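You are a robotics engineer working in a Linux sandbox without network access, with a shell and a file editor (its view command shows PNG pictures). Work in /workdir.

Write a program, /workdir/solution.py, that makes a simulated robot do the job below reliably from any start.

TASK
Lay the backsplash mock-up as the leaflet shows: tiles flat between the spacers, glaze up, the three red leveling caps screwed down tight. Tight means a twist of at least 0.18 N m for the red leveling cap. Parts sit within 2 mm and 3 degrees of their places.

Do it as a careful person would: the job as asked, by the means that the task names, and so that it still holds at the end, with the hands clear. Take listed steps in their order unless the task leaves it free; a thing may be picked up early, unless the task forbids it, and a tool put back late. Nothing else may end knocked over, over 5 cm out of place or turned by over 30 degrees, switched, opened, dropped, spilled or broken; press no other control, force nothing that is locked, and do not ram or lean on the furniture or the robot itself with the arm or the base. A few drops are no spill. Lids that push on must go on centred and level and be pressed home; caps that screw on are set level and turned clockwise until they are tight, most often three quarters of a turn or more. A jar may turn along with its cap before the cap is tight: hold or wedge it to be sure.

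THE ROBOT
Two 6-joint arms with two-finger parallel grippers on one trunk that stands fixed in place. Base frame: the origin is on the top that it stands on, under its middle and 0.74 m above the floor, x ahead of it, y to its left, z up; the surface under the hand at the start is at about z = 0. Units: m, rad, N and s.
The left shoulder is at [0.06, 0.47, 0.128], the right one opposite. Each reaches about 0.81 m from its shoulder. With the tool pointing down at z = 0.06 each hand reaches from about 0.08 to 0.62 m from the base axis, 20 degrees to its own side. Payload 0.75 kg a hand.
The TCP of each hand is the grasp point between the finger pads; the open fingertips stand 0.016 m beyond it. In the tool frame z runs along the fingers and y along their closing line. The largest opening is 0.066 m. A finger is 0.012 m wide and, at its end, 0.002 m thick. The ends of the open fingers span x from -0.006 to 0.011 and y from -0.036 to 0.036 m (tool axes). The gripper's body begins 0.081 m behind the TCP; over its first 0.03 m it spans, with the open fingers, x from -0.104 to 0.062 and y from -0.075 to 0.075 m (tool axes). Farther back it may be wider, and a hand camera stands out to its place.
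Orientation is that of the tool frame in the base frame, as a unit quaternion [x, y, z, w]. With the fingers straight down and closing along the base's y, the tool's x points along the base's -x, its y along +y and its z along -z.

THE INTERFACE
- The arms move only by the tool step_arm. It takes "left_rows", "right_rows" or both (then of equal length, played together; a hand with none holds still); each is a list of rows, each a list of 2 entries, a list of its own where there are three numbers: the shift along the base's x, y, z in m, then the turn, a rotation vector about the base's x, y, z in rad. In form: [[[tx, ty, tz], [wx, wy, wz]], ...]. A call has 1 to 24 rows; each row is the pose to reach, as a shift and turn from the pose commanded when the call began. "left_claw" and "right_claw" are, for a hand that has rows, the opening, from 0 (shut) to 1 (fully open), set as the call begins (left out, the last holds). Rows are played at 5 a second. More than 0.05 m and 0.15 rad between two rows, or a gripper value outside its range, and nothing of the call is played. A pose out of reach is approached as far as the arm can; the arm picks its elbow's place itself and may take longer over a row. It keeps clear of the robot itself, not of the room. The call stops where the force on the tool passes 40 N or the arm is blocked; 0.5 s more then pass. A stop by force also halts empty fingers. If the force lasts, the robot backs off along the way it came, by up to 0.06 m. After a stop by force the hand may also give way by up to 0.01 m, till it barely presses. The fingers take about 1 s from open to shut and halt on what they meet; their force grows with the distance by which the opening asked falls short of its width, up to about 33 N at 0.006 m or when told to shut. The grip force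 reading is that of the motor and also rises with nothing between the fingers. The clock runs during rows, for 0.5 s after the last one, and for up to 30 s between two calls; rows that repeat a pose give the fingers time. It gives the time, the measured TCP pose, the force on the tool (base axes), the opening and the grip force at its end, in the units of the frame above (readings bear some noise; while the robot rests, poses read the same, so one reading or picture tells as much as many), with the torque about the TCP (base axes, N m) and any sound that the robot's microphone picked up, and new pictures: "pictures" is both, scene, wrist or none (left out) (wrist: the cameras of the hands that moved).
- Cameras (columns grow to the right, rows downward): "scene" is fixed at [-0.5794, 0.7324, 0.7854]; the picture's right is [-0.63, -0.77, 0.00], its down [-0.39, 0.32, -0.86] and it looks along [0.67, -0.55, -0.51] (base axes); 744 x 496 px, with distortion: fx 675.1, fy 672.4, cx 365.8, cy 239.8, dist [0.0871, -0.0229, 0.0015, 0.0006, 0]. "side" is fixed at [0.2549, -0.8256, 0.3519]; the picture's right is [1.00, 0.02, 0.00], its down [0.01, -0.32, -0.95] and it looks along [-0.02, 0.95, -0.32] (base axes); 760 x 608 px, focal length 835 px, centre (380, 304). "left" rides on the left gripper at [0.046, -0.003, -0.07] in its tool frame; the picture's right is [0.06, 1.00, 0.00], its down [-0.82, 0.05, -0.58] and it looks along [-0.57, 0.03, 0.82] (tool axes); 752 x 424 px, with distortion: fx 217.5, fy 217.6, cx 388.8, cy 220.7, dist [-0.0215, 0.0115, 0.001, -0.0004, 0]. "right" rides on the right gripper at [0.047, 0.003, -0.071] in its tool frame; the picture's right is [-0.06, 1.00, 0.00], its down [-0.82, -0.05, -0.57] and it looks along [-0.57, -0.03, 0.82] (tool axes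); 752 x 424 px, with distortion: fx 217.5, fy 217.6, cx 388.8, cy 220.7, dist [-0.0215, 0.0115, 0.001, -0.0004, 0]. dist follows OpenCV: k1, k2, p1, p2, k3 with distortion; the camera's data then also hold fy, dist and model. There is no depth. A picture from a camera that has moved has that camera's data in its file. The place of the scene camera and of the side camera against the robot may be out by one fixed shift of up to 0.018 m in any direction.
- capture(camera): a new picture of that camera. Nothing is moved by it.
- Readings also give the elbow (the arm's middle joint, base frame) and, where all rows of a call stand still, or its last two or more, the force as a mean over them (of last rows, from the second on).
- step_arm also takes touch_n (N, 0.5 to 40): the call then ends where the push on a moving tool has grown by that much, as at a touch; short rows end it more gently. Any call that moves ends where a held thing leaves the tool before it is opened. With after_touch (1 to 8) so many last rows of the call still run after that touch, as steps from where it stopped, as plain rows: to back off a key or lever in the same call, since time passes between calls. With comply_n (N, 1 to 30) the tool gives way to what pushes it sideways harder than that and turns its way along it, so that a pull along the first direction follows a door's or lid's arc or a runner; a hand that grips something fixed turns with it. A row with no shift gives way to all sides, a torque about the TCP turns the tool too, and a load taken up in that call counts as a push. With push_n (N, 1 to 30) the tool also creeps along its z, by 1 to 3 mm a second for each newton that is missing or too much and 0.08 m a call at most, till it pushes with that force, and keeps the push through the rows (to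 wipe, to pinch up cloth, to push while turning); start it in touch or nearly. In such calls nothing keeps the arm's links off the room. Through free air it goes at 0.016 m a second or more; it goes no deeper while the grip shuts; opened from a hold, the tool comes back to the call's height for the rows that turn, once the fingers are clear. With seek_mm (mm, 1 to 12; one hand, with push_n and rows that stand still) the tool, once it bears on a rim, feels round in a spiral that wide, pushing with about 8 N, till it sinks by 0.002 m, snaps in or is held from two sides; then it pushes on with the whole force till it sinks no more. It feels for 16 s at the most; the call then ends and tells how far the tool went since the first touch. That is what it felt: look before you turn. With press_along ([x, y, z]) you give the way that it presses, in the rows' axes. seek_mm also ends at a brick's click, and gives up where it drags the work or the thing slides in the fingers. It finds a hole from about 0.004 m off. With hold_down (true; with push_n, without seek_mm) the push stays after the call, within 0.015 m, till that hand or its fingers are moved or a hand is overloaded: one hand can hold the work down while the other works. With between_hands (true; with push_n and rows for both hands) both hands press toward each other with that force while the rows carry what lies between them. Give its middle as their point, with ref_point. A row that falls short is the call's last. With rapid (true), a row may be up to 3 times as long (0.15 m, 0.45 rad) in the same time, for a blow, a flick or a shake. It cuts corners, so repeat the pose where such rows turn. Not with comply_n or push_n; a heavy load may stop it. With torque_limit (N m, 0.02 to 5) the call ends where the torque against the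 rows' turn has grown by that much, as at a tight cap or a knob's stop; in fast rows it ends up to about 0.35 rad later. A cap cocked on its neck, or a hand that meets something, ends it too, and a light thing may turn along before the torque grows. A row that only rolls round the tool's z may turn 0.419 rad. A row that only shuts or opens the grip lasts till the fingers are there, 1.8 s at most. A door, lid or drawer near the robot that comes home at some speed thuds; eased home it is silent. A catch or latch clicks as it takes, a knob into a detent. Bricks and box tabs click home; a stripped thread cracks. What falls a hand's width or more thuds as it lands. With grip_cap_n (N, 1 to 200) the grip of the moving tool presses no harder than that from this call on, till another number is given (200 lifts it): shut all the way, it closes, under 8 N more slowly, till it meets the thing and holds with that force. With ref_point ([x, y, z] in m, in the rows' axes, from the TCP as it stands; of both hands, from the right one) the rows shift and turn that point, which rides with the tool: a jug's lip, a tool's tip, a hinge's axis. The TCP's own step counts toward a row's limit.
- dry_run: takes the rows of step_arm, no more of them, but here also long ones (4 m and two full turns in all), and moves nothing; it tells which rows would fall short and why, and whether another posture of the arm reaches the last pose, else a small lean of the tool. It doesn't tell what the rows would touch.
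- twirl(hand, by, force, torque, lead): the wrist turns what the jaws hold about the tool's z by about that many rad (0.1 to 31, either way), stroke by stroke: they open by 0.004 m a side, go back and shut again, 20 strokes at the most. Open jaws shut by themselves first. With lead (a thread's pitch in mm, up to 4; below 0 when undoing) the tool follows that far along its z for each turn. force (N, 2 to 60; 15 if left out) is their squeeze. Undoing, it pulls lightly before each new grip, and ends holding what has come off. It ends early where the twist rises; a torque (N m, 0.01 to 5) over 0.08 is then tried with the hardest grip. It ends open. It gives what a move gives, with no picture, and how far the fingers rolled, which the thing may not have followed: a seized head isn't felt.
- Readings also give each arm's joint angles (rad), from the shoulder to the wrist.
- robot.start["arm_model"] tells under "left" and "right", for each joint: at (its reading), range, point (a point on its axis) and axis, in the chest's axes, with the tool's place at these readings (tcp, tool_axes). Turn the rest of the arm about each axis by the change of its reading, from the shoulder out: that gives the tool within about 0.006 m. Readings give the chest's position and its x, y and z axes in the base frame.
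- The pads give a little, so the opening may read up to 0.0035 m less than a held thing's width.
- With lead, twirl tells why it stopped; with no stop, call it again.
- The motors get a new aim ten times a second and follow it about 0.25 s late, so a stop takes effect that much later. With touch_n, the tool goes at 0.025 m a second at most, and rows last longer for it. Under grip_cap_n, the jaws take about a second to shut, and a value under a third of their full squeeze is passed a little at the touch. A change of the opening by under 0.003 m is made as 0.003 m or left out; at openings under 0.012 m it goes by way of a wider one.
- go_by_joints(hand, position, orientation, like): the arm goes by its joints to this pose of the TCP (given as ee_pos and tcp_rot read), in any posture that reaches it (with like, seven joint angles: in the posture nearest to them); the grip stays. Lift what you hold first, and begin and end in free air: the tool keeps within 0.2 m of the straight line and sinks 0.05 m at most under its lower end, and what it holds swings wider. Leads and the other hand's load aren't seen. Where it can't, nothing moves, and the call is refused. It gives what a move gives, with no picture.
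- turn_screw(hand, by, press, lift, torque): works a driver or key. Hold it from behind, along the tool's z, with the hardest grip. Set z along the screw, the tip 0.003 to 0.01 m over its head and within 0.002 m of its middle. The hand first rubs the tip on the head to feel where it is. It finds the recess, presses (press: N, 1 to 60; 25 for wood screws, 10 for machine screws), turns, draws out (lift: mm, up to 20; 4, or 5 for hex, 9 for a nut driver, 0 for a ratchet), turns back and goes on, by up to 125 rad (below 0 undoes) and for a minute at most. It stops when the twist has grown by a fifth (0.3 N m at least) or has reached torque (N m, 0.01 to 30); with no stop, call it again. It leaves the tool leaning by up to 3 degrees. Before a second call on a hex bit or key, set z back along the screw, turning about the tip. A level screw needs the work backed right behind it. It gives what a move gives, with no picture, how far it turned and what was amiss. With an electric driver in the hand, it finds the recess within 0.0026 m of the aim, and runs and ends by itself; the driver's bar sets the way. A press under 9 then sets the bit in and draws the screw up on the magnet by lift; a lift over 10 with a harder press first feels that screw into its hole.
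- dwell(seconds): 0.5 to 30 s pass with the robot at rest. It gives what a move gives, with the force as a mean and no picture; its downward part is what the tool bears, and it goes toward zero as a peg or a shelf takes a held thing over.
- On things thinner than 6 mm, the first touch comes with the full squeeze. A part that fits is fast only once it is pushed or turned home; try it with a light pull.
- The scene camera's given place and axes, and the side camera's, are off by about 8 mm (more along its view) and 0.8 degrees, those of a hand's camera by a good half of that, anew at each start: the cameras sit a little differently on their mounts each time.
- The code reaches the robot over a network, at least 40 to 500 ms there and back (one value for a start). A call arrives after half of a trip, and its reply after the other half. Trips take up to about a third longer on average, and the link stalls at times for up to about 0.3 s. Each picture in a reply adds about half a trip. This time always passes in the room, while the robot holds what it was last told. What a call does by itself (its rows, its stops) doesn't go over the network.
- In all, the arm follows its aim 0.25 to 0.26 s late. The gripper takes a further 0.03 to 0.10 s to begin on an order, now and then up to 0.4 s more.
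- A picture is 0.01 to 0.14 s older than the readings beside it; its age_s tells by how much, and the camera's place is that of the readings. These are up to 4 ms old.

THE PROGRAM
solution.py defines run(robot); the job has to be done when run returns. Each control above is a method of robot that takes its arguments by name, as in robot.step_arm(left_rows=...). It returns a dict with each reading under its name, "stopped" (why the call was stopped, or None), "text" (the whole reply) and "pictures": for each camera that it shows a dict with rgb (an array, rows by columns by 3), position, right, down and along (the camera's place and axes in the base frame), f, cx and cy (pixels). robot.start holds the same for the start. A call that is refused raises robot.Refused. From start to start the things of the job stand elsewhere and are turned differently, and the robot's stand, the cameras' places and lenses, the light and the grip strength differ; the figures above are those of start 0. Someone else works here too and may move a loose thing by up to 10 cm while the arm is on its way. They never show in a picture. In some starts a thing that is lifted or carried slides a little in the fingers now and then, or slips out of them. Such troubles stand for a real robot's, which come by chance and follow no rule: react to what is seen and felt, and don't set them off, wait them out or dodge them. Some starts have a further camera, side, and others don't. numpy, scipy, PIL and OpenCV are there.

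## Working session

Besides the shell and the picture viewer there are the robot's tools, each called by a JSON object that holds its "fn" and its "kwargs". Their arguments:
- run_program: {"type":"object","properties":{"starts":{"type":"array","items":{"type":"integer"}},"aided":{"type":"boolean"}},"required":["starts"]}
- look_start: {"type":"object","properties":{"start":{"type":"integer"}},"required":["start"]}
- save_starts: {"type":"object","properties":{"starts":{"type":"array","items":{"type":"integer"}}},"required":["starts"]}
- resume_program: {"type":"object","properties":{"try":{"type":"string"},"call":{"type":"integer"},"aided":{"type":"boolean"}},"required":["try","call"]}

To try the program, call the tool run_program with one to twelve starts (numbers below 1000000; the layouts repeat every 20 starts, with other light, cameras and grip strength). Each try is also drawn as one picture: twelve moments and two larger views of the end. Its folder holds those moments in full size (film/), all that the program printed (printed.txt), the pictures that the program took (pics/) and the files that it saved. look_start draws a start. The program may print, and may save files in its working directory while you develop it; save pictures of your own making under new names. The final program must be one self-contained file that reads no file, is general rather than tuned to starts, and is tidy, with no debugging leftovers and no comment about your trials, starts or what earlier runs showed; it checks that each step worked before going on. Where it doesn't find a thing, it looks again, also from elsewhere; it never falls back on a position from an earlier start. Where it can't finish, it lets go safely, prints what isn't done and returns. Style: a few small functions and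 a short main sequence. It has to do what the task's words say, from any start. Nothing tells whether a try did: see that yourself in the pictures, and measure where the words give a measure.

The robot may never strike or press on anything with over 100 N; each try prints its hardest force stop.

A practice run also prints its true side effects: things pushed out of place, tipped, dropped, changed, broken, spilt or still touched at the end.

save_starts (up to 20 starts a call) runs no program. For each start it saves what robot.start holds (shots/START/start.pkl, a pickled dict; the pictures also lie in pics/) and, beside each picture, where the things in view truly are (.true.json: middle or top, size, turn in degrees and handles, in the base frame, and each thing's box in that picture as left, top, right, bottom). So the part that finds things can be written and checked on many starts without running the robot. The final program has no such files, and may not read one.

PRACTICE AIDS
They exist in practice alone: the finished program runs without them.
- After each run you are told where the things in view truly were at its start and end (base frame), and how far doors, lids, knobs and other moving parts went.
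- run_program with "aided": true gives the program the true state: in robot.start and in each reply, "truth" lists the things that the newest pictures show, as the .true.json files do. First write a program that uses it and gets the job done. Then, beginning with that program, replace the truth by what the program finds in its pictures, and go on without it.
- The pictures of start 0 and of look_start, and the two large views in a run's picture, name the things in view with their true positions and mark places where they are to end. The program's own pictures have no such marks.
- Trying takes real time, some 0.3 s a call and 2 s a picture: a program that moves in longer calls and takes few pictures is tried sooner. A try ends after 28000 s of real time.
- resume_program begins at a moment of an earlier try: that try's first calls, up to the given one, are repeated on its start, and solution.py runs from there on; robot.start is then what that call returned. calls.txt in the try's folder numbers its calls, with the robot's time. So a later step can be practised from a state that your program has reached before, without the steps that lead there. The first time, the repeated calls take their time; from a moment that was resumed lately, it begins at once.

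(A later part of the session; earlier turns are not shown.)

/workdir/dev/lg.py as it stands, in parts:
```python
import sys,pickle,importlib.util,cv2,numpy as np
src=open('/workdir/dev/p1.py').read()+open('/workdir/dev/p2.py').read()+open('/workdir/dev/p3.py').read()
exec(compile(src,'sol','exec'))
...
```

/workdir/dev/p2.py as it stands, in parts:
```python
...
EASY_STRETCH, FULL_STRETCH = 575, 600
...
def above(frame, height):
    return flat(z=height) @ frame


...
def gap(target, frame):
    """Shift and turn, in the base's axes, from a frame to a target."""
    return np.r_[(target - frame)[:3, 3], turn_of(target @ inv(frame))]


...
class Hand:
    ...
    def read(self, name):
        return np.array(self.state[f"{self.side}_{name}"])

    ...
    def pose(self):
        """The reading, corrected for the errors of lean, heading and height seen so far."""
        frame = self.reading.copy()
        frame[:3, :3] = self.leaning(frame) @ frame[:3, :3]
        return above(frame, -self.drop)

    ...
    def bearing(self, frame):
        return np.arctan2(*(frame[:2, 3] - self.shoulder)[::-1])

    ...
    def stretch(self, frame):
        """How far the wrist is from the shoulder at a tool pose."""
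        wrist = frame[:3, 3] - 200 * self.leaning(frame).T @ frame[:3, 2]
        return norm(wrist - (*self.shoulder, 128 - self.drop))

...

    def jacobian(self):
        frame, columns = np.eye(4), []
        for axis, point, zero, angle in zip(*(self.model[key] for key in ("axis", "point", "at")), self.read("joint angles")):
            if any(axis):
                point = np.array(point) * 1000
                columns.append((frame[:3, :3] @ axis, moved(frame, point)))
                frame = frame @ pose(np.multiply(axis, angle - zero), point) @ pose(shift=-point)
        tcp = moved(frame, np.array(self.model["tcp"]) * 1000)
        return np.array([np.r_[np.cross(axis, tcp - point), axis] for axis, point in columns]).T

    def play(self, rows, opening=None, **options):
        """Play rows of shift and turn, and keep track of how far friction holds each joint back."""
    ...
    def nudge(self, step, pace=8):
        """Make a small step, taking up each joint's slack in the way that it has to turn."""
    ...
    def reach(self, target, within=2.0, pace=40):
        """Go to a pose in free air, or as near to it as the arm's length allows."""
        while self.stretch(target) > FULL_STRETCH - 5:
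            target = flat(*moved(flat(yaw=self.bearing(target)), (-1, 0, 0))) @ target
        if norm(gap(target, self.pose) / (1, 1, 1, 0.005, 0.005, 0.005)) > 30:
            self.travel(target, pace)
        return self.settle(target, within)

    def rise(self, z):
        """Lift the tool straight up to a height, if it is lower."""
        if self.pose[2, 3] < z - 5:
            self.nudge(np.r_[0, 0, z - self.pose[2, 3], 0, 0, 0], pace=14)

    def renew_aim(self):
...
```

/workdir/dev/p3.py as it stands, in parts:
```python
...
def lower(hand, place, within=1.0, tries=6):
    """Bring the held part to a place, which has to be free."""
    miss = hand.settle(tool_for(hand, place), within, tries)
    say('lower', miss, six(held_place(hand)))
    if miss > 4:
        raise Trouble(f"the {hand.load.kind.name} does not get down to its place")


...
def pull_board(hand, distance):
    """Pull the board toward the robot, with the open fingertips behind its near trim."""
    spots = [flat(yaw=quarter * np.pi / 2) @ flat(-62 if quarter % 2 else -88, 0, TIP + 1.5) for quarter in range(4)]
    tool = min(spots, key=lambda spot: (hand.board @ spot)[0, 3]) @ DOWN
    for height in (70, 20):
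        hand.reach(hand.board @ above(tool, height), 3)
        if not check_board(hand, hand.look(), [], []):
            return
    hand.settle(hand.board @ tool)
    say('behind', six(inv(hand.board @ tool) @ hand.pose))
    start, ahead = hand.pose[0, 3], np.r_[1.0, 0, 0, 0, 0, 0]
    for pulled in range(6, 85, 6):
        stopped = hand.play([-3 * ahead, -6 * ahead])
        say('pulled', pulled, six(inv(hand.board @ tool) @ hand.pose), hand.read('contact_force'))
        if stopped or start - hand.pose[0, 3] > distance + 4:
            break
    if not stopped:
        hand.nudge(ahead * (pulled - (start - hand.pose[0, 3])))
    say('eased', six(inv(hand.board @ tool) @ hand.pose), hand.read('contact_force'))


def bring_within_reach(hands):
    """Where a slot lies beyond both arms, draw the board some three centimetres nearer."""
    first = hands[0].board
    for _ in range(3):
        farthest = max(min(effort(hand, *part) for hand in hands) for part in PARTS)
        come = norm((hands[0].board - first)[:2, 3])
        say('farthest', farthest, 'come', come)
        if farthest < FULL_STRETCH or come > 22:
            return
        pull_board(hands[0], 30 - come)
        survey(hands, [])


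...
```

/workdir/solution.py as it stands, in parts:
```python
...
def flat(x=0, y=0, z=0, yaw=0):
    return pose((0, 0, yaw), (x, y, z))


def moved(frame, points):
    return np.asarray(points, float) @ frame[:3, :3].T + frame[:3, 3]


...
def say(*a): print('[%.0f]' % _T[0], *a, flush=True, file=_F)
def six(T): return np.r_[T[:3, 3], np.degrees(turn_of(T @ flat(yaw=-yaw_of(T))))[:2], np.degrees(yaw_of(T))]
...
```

```bash
cd /workdir; for r in runs/029_*; do echo $r; grep -e farthest -e eased -e "=====" $r/say.txt | sed -e 's/=====//' | tr '\n' ';'; echo; done;  python dev/sum.py 029 | grep -v ' true \[.*tight'
```

```text
runs/029_start70
[64] farthest 609.0364180884164 come 0.0;[91] eased [32.5  1.5  0.6 -0.3 -0.1  0.2] [-4.3 11.5 12.7];[108] farthest 581.994303515643 come 32.38654959191751;[108]  white tile [51.0 51.0] [527.1 631.7];[251]  white tile [-51.0  51.0] [479.8 583.4];[344]  green accent tile [0.0 0.0] [544.0 563.0];[399]  green half tile [76.5  0.0] [582.0 605.6];[565]  green half tile [-76.5   0.0] [514.9 528.5];[666]  white tile [ 51.0 -51.0] [611.0 551.5];[800]  white tile [-51.0 -51.0] [569.7 493.4];[887]  leveling cap [ 0.0 25.5] [532.2 590.6];[1035]  leveling cap [ 51.0 -25.5] [597.2 578.7];[1161]  leveling cap [-51.0 -25.5] [554.9 523.1];
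runs/029_start72
[69] farthest 602.66509700989 come 0.0;[94] eased [28.4 -1.8  0.3 -0.5  0.1  0.1] [-4.7 13.7 16.7];[112] farthest 581.9956547009323 come 26.939199378161245;[112]  white tile [-51.0  51.0] [633.1 524.0];[194]  white tile [51.0 51.0] [579.3 474.8];[316]  green accent tile [0.0 0.0] [560.1 542.6];[376]  green half tile [-76.5   0.0] [607.6 577.4];[473]  green half tile [76.5  0.0] [525.6 516.0];[548]  white tile [-51.0 -51.0] [553.6 609.7];[600]  white tile [ 51.0 -51.0] [495.4 572.5];[650]  leveling cap [-51.0 -25.5] [579.2 595.7];[799]  leveling cap [ 51.0 -25.5] [524.9 556.4];[903]  leveling cap [ 0.0 25.5] [592.0 528.7];
runs/029_start75
[68] farthest 594.448676872119 come 0.0;[68]  white tile [51.0 51.0] [654.4 558.8];[197]  white tile [-51.0  51.0] [579.1 642.3];[289]  green accent tile [0.0 0.0] [580.5 574.3];[346]  green half tile [-76.5   0.0] [525.0 640.7];[504]  green half tile [76.5  0.0] [642.6 509.5];[616]  white tile [ 51.0 -51.0] [595.1 507.4];[751]  white tile [-51.0 -51.0] [513.7 597.2];[840]  leveling cap [-51.0 -25.5] [537.3 615.0];[1001]  leveling cap [ 0.0 25.5] [607.4 594.3];[1118]  leveling cap [ 51.0 -25.5] [618.2 524.5];
runs/029_start76
[71] farthest 595.741768528411 come 0.0;[71]  white tile [51.0 51.0] [542.3 646.7];[162]  white tile [-51.0  51.0] [481.8 605.8];[252]  green accent tile [0.0 0.0] [549.7 579.5];[314]  green half tile [76.5  0.0] [595.8 616.6];[528]  green half tile [-76.5   0.0] [511.8 549.9];[625]  white tile [ 51.0 -51.0] [620.3 559.8];[806]  white tile [-51.0 -51.0] [566.8 513.0];[902]  leveling cap [ 0.0 25.5] [537.8 609.3];[1062]  leveling cap [ 51.0 -25.5] [605.8 588.3];[1193]  leveling cap [-51.0 -25.5] [552.4 541.0];
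runs/029_start78
[62] farthest 579.3716799862601 come 0.0;[62]  white tile [-51.0  51.0] [634.6 522.1];[196]  white tile [51.0 51.0] [591.8 465.3];[311]  green accent tile [0.0 0.0] [567.0 532.6];[365]  green half tile [-76.5   0.0] [605.9 572.5];[452]  green half tile [76.5  0.0] [536.5 501.8];[534]  white tile [-51.0 -51.0] [550.9 602.8];[618]  white tile [ 51.0 -51.0] [500.9 558.8];[711]  leveling cap [-51.0 -25.5] [580.3 589.7];[862]  leveling cap [ 51.0 -25.5] [529.9 543.1];[975]  leveling cap [ 0.0 25.5] [594.6 518.2];
runs/029_start83
[70] farthest 601.4751344384994 come 0.0;[100] eased [28.6  4.7 -0.2 -0.7  0.0 -0.3] [-5.7 14.1 16.0];[120] farthest 584.9667513329276 come 28.832012796451348;[120]  white tile [51.0 51.0] [632.2 565.5];[265]  white tile [-51.0  51.0] [538.0 634.4];[350]  green accent tile [0.0 0.0] [562.1 564.2];[409]  green half tile [-76.5   0.0] [493.3 623.0];[554]  green half tile [76.5  0.0] [633.9 510.6];[654]  white tile [ 51.0 -51.0] [595.7 495.0];[760]  white tile [-51.0 -51.0] [499.0 575.3];[860]  leveling cap [-51.0 -25.5] [516.9 597.4];[1019]  leveling cap [ 0.0 25.5] [580.1 590.5];[1184]  leveling cap [ 51.0 -25.5] [606.6 521.9];
029_start70 W.. W.. A. Hr... H.. Wr.. W.. Cr.... C..... C.... twist 0.50 0.37 0.36 push z -2.3..5.9 [1334] real 1536 cpu 99
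     W [131] STOP left stopped in row 6 (left hand): the held thing left the tool; the commanded pose is now the measured one
     W [131] TROUBLE the left arm was stopped: stopped in row 6 (left hand): the held thing left the tool; the commanded pose is now the 
     C [1177] TROUBLE the leveling cap is not where it was seen
029_start72 Wr. Wr.. A. H.. H.. W. W. Cr.... C.... C.... twist 0.41 0.34 0.33 push z -2.1..1.1 [1030] real 1284 cpu 79
029_start75 Wr.. W.. A. Hr.. H.. Wr.. W.. Cr.... C.... C.... twist 0.37 0.35 0.37 push z -5.5..2.6 [1258] real 1465 cpu 87
029_start76 W.. W.. A. Hr.. H.. Wr.. W.. Cr.... C.... C.... twist 0.38 0.36 0.37 push z -2.4..6.1 [1323] real 1556 cpu 102
     Hr [384] STOP left stopped in row 2 (left hand): the held thing left the tool; the commanded pose is now the measured one
     Hr [385] STOP left stopped in row 1 (left hand): the held thing left the tool; the commanded pose is now the measured one
     Hr [385] TROUBLE the green half tile is not in the fingers
     Hr [458] TROUBLE the rows must be a list of 1 to 24 entries
     Wr [700] STOP right stopped in row 7 (right hand): the held thing left the tool; the commanded pose is now the measured one
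     Wr [700] TROUBLE the right arm was stopped: stopped in row 7 (right hand): the held thing left the tool; the commanded pose is now th
029_start78 Wr.. Wr.. A. H.. H.. W.. W.. Cr.... C.... C.... twist 0.41 0.34 0.37 push z -3.4..1.6 [1113] real 1346 cpu 81
029_start83 Wr.. W.. A. Hr.. H.. Wr. W.. Cr.... Cr.... C.... twist 0.33 0.50 0.33 push z -2.3..1.6 [1330] real 1553 cpu 89
```

```bash
cd /workdir && awk -F'[][]' '$2>=355 && $2<=500' runs/029_start76/say.txt | grep -v heading | cut -c1-190; awk -F'[][]' '$2>=436 && $2<=462' runs/029_start76/moves.txt | cut -c1-200
```

```text
[358] lower 1.1764076904490761 [-87.1  36.8  21.2   0.1   0.2  89.9]
[373]  #45 c231 board [343.0  15.6  30.8   0.1  -0.6  -3.3] d [ 0.4  0.2  0.8  0.1 -0.6  0.2] h572 0.82
[373] pick left green half tile 0.0
[375]  #46 c233 green half tile [257.2  55.9  46.7  -0.8  -0.7 -93.4] d [ 0.4  1.3 -3.3  0.8 -0.8 -0.1] h119 0.96
[379]  #47 c236 green half tile [257.4  57.3  49.9   0.9  -0.0 -93.0] d [-1.4  0.2  3.2 -0.8  1.6  0.3] h122 0.98
[381] miss [-0.7  0.2 -0.3]
[384] STOP left stopped in row 2 (left hand): the held thing left the tool; the commanded pose is now the measured one
[385] STOP left stopped in row 1 (left hand): the held thing left the tool; the commanded pose is now the measured one
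[385] TROUBLE the green half tile is not in the fingers
[401]  #49 c251 board [343.4  15.5  30.4  -0.3  -0.0  -4.0] d [-0.6 -0.5  0.4 -0.3 -0.0 -1.0] h603 0.72
[401]  #49 c251 board [342.7   6.4  30.9  -0.9   0.1 176.0] d [ 0.8  0.2  0.9  0.9 -0.0 -1.0] h329 0.39
[405]  #50 c253 board [343.8  16.1  31.7   0.1  -0.2  -4.0] d [ 0.5 -0.5  1.7  0.1 -0.2 -0.0] h543 0.76
[405]  #50 c253 board [343.8  16.1  31.7   0.1  -0.2  -4.0] d [ 0.5 -0.5  1.7  0.1 -0.2 -0.0] h544 0.77
[411]  #51 c256 board [339.5  14.2  28.9   0.1   0.7  -4.2] d [-0.4 -1.8 -1.1  0.1  0.7 -1.2] h639 0.75
[411]  #51 c256 board [338.8   4.9  28.8   0.0   0.7 175.9] d [ 0.6  1.7 -1.2 -0.0 -0.7 -1.1] h348 0.40
[414]  #52 c258 board [341.2  14.0  30.0  -0.3  -0.2  -3.7] d [-0.8  0.2  0.0 -0.3 -0.2  0.5] h545 0.82
[416]  #53 c260 green half tile [258.0  57.1  48.5   0.6   1.5  -3.8] d [ 0.0  1.1  2.5  0.6  1.5 -3.8] h123 0.99
[416] pick left green half tile 0.0
[419]  #54 c262 green half tile [258.0  56.7  51.9   0.6   3.4  -3.5] d [-0.1 -0.4  3.4 -0.1  1.8  0.3] h119 0.96
[422]  #55 c265 green half tile [258.7  56.6  51.5  -0.1   1.9  -3.0] d [ 0.8  0.0 -0.4 -0.6 -1.5  0.6] h121 0.98
[427] miss [-1.2  0.1  1.2]
[431]  #56 c272 green half tile [258.2  57.2  63.9   0.6   1.6  -3.2] d [ 0.0 -0.0 -0.3  0.6 -0.7 -0.1] h87 0.72
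[431]  #56 c272 green half tile [258.2  57.2  63.9   0.6   1.6  -3.2] d [ 0.0  0.0 -0.3  0.6 -0.7 -0.1] h87 0.72
[431] hold [-1.3  0.1  0.9  0.7  0.5 -0.2] 47.0 
[438]  #57 c276 green half tile [416.3  15.9  94.5   0.9  -0.3  86.7] d [ 0.2  0.1 -0.2 -0.3 -0.5 -0.1] h112 0.92
[438]  #57 c276 green half tile [416.4  15.9  94.5   0.9  -0.3  86.7] d [ 0.2  0.1 -0.2 -0.3 -0.5 -0.1] h112 0.92
[438] hold [-1.2 -0.0  0.7  0.4  1.0 -0.3] 47.0 
[438]  #57 c276 board [343.2  14.5  31.9  -0.2   0.3  -3.8] d [ 2.4 -0.4  1.9 -0.2  0.3 -0.2] h297 0.79
[438]  #57 c276 board [343.2  14.5  31.9  -0.2   0.3  -3.8] d [ 2.4 -0.4  1.9 -0.2  0.3 -0.2] h299 0.79
[443]  #58 c280 green half tile [422.0  13.7  84.2  -0.0   0.2  86.5] d [-0.0 -0.0  0.2  0.4 -0.2 -0.0] h114 0.94
[443]  #58 c280 green half tile [422.0  13.7  84.2  -0.0   0.1  86.4] d [-0.0 -0.0  0.2  0.4 -0.2 -0.0] h114 0.94
[443] hold [-1.2  0.1  0.9  0.8  1.1 -0.4] 47.0 
[443]  #58 c280 board [343.5  14.3  30.4   0.0   0.1  -3.6] d [-0.1 -0.3  0.4  0.0  0.1  0.1] h287 0.81
[446] lower 0.861893616903705 [83.4 -3.4 27.4 -0.5 -0.4 89.8]
[449] lower 0.8525447697428482 [84.0 -1.8 18.1  0.2  0.0 90.0]
[458] TROUBLE the rows must be a list of 1 to 24 entries
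[471]  #59 c300 board [342.2  16.0  28.4  -0.1   0.4  -4.0] d [-1.8 -0.1 -1.6 -0.1  0.3 -1.0] h586 0.70
[471]  #59 c300 board [340.8  -3.2  26.0  12.6  -0.6 175.8] d [  2.2   9.8  -4.0 -12.6  -0.1  -1.2] h299 0.35
[474]  #60 c302 board [344.5  16.4  31.9   0.1  -0.4  -4.0] d [ 1.1  0.3  1.9  0.1 -0.4  0.1] h553 0.80
[474]  #60 c302 board [344.5  16.4  31.9   0.1  -0.4  -3.9] d [ 1.1  0.3  1.9  0.1 -0.4  0.1] h552 0.80
[480]  #61 c305 board [342.7  15.2  29.5   0.3  -0.3  -3.9] d [-1.3 -0.9 -0.5  0.3 -0.3 -0.9] h607 0.70
[480]  #61 c305 board [342.4  13.9  35.6 -10.5   0.1 176.1] d [ 1.5 -7.4  5.6 10.5  0.5 -0.9] h352 0.39
[483]  #62 c307 board [341.1  14.1  29.8  -0.1  -0.0  -3.6] d [-0.4 -0.1 -0.2 -0.1 -0.0  0.3] h580 0.85
[488]  #63 c310 board [343.3  14.5  31.2   0.2   0.1  -3.5] d [2.3 0.1 1.2 0.2 0.1 0.1] h347 0.67
[488]  #63 c310 board [343.3  14.4  31.2   0.2   0.1  -3.5] d [2.3 0.1 1.2 0.2 0.1 0.1] h348 0.67
[488]    true [ 5.4 -0.0  3.0] 0.0 7
[494]  #64 c312 board [343.3  14.4  29.7  -0.5   0.1  -3.5] d [-0.1  0.2 -0.3 -0.5  0.1 -0.1] h291 0.75
[494]  #64 c312 board [343.3  14.4  29.7  -0.5   0.1  -3.5] d [-0.1  0.2 -0.3 -0.5  0.1 -0.1] h291 0.75
[494]    true [ 5.4 -0.0  3.0] 0.0 7
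[494]  #64 c312 green half tile [ 6.0 -0.0  2.6 -1.6 -4.2 -0.6] d [ 6.0 -0.0  2.6 -1.6 -4.2 -0.6] h243 0.98
[494]  #64 c312 green half tile [ 6.0 -0.0  2.6 -1.6 -4.1 -0.6] d [ 6.0 -0.0 -1.4 -1.6 -4.1 -0.6] h241 0.97
[494] free [ 6.0 -0.0  2.6 -1.6 -4.2 -0.6] 0.98 tight [-0.0  0.2  0.1 -0.0 -0.0  0.3] 0.37
[494] misfit [ 6.0 -0.0  2.6 -1.6 -4.2 -0.6] 0.98
[436] c274 l n14 cmd [152.2 -34.1  -0.9   0.7  -1.8  89.7] got [152.4 -35.0   9.1   1.3  -4.5  89.2] lag [-1.0  1.0 -1.0 -1.0  1.0  1.0] F [-7.0  8.8 -2.6] st594   
[437] c275 l n3 cmd [ -1.4   1.2 -14.2  -1.8   4.4   0.5] got [  0.5  -0.1 -12.0  -1.8   3.7   1.0] lag [-1.0  0.5  1.0  1.0 -1.0 -1.0] F [ 0.6 -0.4  0.0] st593   
[438] c276 l n1 cmd [0.0 0.0 0.0 0.0 0.0 0.0] got [-0.8  0.0 -1.2  0.1  0.2 -0.0] lag [-1.0  0.4  0.7 -0.2 -1.0 -1.0] F [ 2.8 -2.7  1.3] st593  {'pictures': 'wrist'} 
[440] c277 l n3 cmd [  4.1  -1.8 -19.0  -0.6   1.1  -0.5] got [  3.7  -1.7 -17.0  -0.6   1.2  -0.5] lag [-1.0  0.4  1.0 -0.4 -1.0 -1.0] F [-1.2  2.3  0.4] st594   
[441] c278 l n2 cmd [ 2.0 -1.0 17.6 -1.6 -1.6 -0.0] got [ 1.1 -0.8 -1.1 -0.6 -0.4  0.1] lag [-0.8 -1.0 -0.4 -1.0  1.0 -1.0] F [  9.4 -11.1   1.1] st592   
[442] c279 l n2 cmd [ 0.6 -0.1  6.3 -0.2 -0.4 -0.1] got [ 0.8  0.4  8.7 -0.2 -0.5  0.0] lag [-0.5 -0.8 -0.3 -0.6 -0.2 -1.0] F [ 1.2 -1.6 -2.1] st593   
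[443] c280 l n1 cmd [0.0 0.0 0.0 0.0 0.0 0.0] got [ 0.1  0.0  0.3  0.0 -0.0  0.0] lag [-0.5 -0.8  0.1 -0.6 -0.8 -1.0] F [ 1.3 -0.4 -2.2] st593  {'pictures': 'wrist'} 
[446] c281 l n5 cmd [  3.2  -8.7 -42.5   1.0   0.7  -0.2] got [  4.5  -7.9 -26.5  -0.5  -0.5  -0.2] lag [ 0.6  1.0 -1.0 -0.8  1.0  0.9] F [-0.2 -0.1  1.2] st593   
[447] c282 l n3 cmd [  1.1   3.4 -13.1   0.9   0.7   0.5] got [ -1.1   0.9 -12.2   0.7   0.7  -0.0] lag [-1.0  0.9 -0.1 -1.0 -0.1  1.0] F [-2.0  1.7  4.6] st593   
[448] c283 l n2 cmd [ 3.6 -2.9 23.9 -1.9 -1.7  0.2] got [ 2.8 -0.8  3.8 -0.4 -0.6  0.3] lag [-0.7 -1.0  0.4 -0.4 -0.3  1.0] F [ 7.0 -9.7 -0.1] st594   
[449] c284 l n2 cmd [-4.0 -0.1 -1.9  0.4  0.4 -0.3] got [-1.0  1.4 -0.9  0.4  0.2 -0.0] lag [ 1.0 -1.0  1.0  0.8 -1.0  1.0] F [-0.8 -0.1 -2.4] st594   
[450] c285 l n3 cmd [0.0 0.0 0.0 0.0 0.0 0.0] got [ 0.3 -0.2  4.4 -0.2 -0.2  0.0] lag [ 1.0 -0.8  1.0  1.0 -1.0  0.8] F [-3.4  3.1 -0.8] st594 55.0  
[452] c286 l n4 cmd [-0.4  0.5 24.3  1.0  0.8 -0.0] got [-1.3 -1.0 34.4 -0.0 -0.0 -0.2] lag [-0.1  1.0 -1.0  1.0  1.0  1.0] F [-5.5  5.5 -0.6] st602   
[453] c287 l n3 cmd [0.0 0.0 0.0 0.0 0.0 0.0] got [-0.6 -0.3 -0.3  0.2  0.3 -0.1] lag [-0.2 -0.4  1.0 -0.4 -1.0  0.7] F [-4.6  5.5 -0.7] st603 66.0  
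[455] c288 l n3 cmd [0.0 0.0 0.0 0.0 0.0 0.0] got [ 0.0 -0.1  0.0 -0.2  0.0  0.0] lag [-0.0  0.1 -1.0 -1.0  1.0  1.0] F [-3.6  4.7 -0.5] st603 66.0  
[456] c289 l n18 cmd [ -10.4    4.8   -0.4   -0.0   -1.0 -121.4] got [ -2.7   0.9  -5.9   0.3   0.3 -19.8] lag [ 1.0  1.0 -1.0  0.2  1.0 -1.0] F [-2.0  1.4 -0.9] st604   
[458] c290 l n10 cmd [ -5.0   2.3  -0.2   0.1  -1.1 -58.7] got [ -3.5   2.7   6.7  -0.9  -0.2 -29.7] lag [ 1.0  1.0 -1.0 -1.0  1.0 -1.0] F [0.1 0.1 1.2] st604   
[459] c292 l n3 cmd [0.0 0.0 0.0 0.0 0.0 0.0] got [ 0.1  0.2 -1.5 -0.0 -0.0 -0.4] lag [ 1.0  1.0 -1.0 -0.8  1.0  1.0] F [ 1.3 -1.3  0.1] st604 66.0  
[460] c293 l n3 cmd [-0.5 -0.4 26.1 -0.1  0.2 -0.0] got [-2.1  2.0 -3.5  0.9  0.7  0.0] lag [ 0.7  1.0 -1.0  1.0  1.0  1.0] F [-1.3  0.5 -1.9] st604   
[462] c294 l n3 cmd [0.0 0.0 0.0 0.0 0.0 0.0] got [ 0.3  0.0  1.2 -0.1 -0.0  0.1] lag [ 0.9  0.7  0.8  0.6 -1.0  0.1] F [-0.5  0.7 -1.6] st604 66.0  
```

```bash
cd /workdir && python - <<'EOF'
p='dev/p3.py';s=open(p).read()
a=s.index("    say('behind'");b=s.index("def bring_within_reach")
s=s[:a]+'''    start, back = hand.pose[0, 3], np.r_[-1.0, 0, 0, 0, 0, 0]
    for pulled in range(6, 85, 6):
        if hand.play([3 * back, 6 * back]):
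            return
        come = start - hand.pose[0, 3]
        if come > distance + 4:
            break
    hand.nudge(back * (come - pulled))


'''+s[b:]
open(p,'w').write(s)
p='dev/p2.py';s=open(p).read()
s=s.replace('''    def jacobian(self):
''','''    def drawn_in(self, frame):
        """A tool pose, shifted toward the shoulder as far as the arm's length asks for."""
        while self.stretch(frame) > FULL_STRETCH - 5:
            frame = flat(*moved(flat(yaw=self.bearing(frame)), (-1, 0, 0))) @ frame
        return frame

    def jacobian(self):
''')
s=s.replace('''        while self.stretch(target) > FULL_STRETCH - 5:
            target = flat(*moved(flat(yaw=self.bearing(target)), (-1, 0, 0))) @ target
        if norm(gap''','''        target = self.drawn_in(target)
        if norm(gap''')
s=s.replace('''        """Lift the tool straight up to a height, if it is lower."""
        if self.pose[2, 3] < z - 5:
            self.nudge(np.r_[0, 0, z - self.pose[2, 3], 0, 0, 0], pace=14)
''','''        """Lift the tool to a height, if it is lower."""
        if self.pose[2, 3] < z - 5:
            self.nudge(gap(self.drawn_in(above(self.pose, z - self.pose[2, 3])), self.pose), pace=14)
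''')
open(p,'w').write(s)
EOF
cat > final.py <<'EOF'
import re
src=''.join(open('/workdir/dev/p%d.py'%i).read() for i in (1,2,3))
src=''.join(l for l in src.splitlines(True) if not re.match(r'\s*(say|truth_on_board)\(',l))
assert 'say(' not in src and 'six(' not in src and 'truth' not in src
compile(src,'solution.py','exec')
open('/workdir/solution.py','w').write(src)
print(len(src.splitlines()),'lines; longest',max(map(len,src.splitlines())))
EOF
python final.py; python -m pyflakes solution.py 2>&1 | head; python - <<'EOF'
import ast,re
src=open('/workdir/solution.py').read();t=ast.parse(src)
names=[n.name for n in ast.walk(t) if isinstance(n,(ast.FunctionDef,ast.ClassDef))]+[x.id for n in t.body if isinstance(n,ast.Assign) for y in n.targets for x in ast.walk(y) if isinstance(x,ast.Name)]
print('unused',[n for n in names if len(re.findall(r'\b%s\b'%n,src))<2])
for f in ast.walk(t):
    if isinstance(f,ast.FunctionDef):
        st={n.id for n in ast.walk(f) if isinstance(n,ast.Name) and isinstance(n.ctx,ast.Store)}|{a.arg for a in f.args.args}
        ld={n.id for n in ast.walk(f) if isinstance(n,ast.Name) and isinstance(n.ctx,ast.Load)}
        if st-ld-{'_'}: print(f.name,'unused locals',st-ld-{'_'})
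print('no doc',[f.name for f in ast.walk(t) if isinstance(f,ast.FunctionDef) and not ast.get_docstring(f) and f.end_lineno-f.lineno>4])
print('long',[(f.name,f.end_lineno-f.lineno+1) for f in ast.walk(t) if isinstance(f,ast.FunctionDef) and f.end_lineno-f.lineno>19])
print([i+1 for i,l in enumerate(src.splitlines()) if len(l)>120])
EOF
```

```text
1235 lines; longest 135
python3.13: No module named pyflakes
unused ['tilt_of', 'run']
effort unused locals {'kind'}
no doc ['line', 'finger_edges', 'cap_edges', 'distinct', 'run', '__init__', 'hide_fingers', '__init__', 'jacobian']
long [('pick', 24), ('screw_down', 28)]
[236, 263, 369, 506, 526, 568, 588, 594, 618, 665, 707, 723, 728, 752, 762, 995, 1025, 1030, 1032, 1190]
```

```bash
cd /workdir && awk 'length>120 {print FNR": "$0}' solution.py
```

```text
236:     slope = np.einsum("nsc,nc->ns", change, edges[:, 9:12]).clip(0) + (reach <= 2) * edges[:, 12:] * norm(change, axis=2)
263:                                    -slopes.T @ (weight * misses[0]) - np.r_[turn_of(off), off[:3, 3]] / np.square(doubt))
369:         for row, column in zip(*np.nonzero((score == cv2.dilate(score, np.ones((15, 15)))) & (np.min(contrast, 0) > 8))):
506:         for axis, point, zero, angle in zip(*(self.model[key] for key in ("axis", "point", "at")), self.read("joint angles")):
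526:             missed = np.r_[rows[-1, :3] - gap(self.reading, before)[:3], gap(pose(rows[-1, 3:]) @ before, self.reading)[3:]]
568:             blocked = attempt > (1 if step[2] < -2 else 3) and miss > within + 2 and step[:3] @ last[:3] > 0.7 * last[:3] @ last[:3]
588:                                             orientation=list(self.read("tcp_rot")), like=list(self.read("joint angles"))))
594:         return any(self.play([np.r_[0, 0, -lead * part / (2 * np.pi), self.aim[:, 2] * part] for part in parts], **options)
618:         """Correct the hand's heading by the way that it has come since the last look, as read and as seen on the board."""
665:     """Points on the tops of the straps, of the board's rim, of the laid parts and of other things, in the base frame."""
707:     points = moved(spot, grid(*(np.arange(-size / 2 - 3, size / 2 + 3.1, 1.5) for size in (kind.length, kind.width)), [0]))
723:     spots = [flat(x, y, 10 + kind.height, yaw) for x, y, yaw in grid(range(-96, 97, 8), range(-68, 69, 8), (0, np.pi / 2))]
728:             cost = max(best_turn(hand, kind, hand.board @ spot, FULL_OPENING + 6, tops)[1] for hand, tops in zip(hands, points))
752:     return bright_sides >= 3 and np.mean(green > 1.15 * red) < 0.15 and np.median((red + 10) / (blue + 10)) < 0.87 * wood
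762:             if result.share > 0.8 and result.hits > 30 and abs(result.frame[2, 3] - top) < 14 and has_colour(view, kind, result.frame):
995:     start, middle, end = (hand.leaned(hand.board @ flat(*(edge + outward * (half + out))) @ turn @ flat(*FINGERTIP) @ DOWN)
1025:             point = max((middle + share * along for share in shares), key=lambda point: min(20, *norm(point[:2] - STRAPS, axis=1)))
1030:     """Two pictures of a tile at its slot: from across it, on the field's side if the wrist allows, and from along it."""
1032:     across = min((above(hand.board @ slot @ turn @ flat(yaw=yaw) @ grip_on(HALF), 45) for yaw in (-np.pi / 2, np.pi / 2)),
1190:         if norm(off[:2, 3]) < 12 and (kind is CAP or abs(wrap(yaw_of(off), np.pi / 2 if kind is HALF else np.pi)) < 6 * DEG):
```

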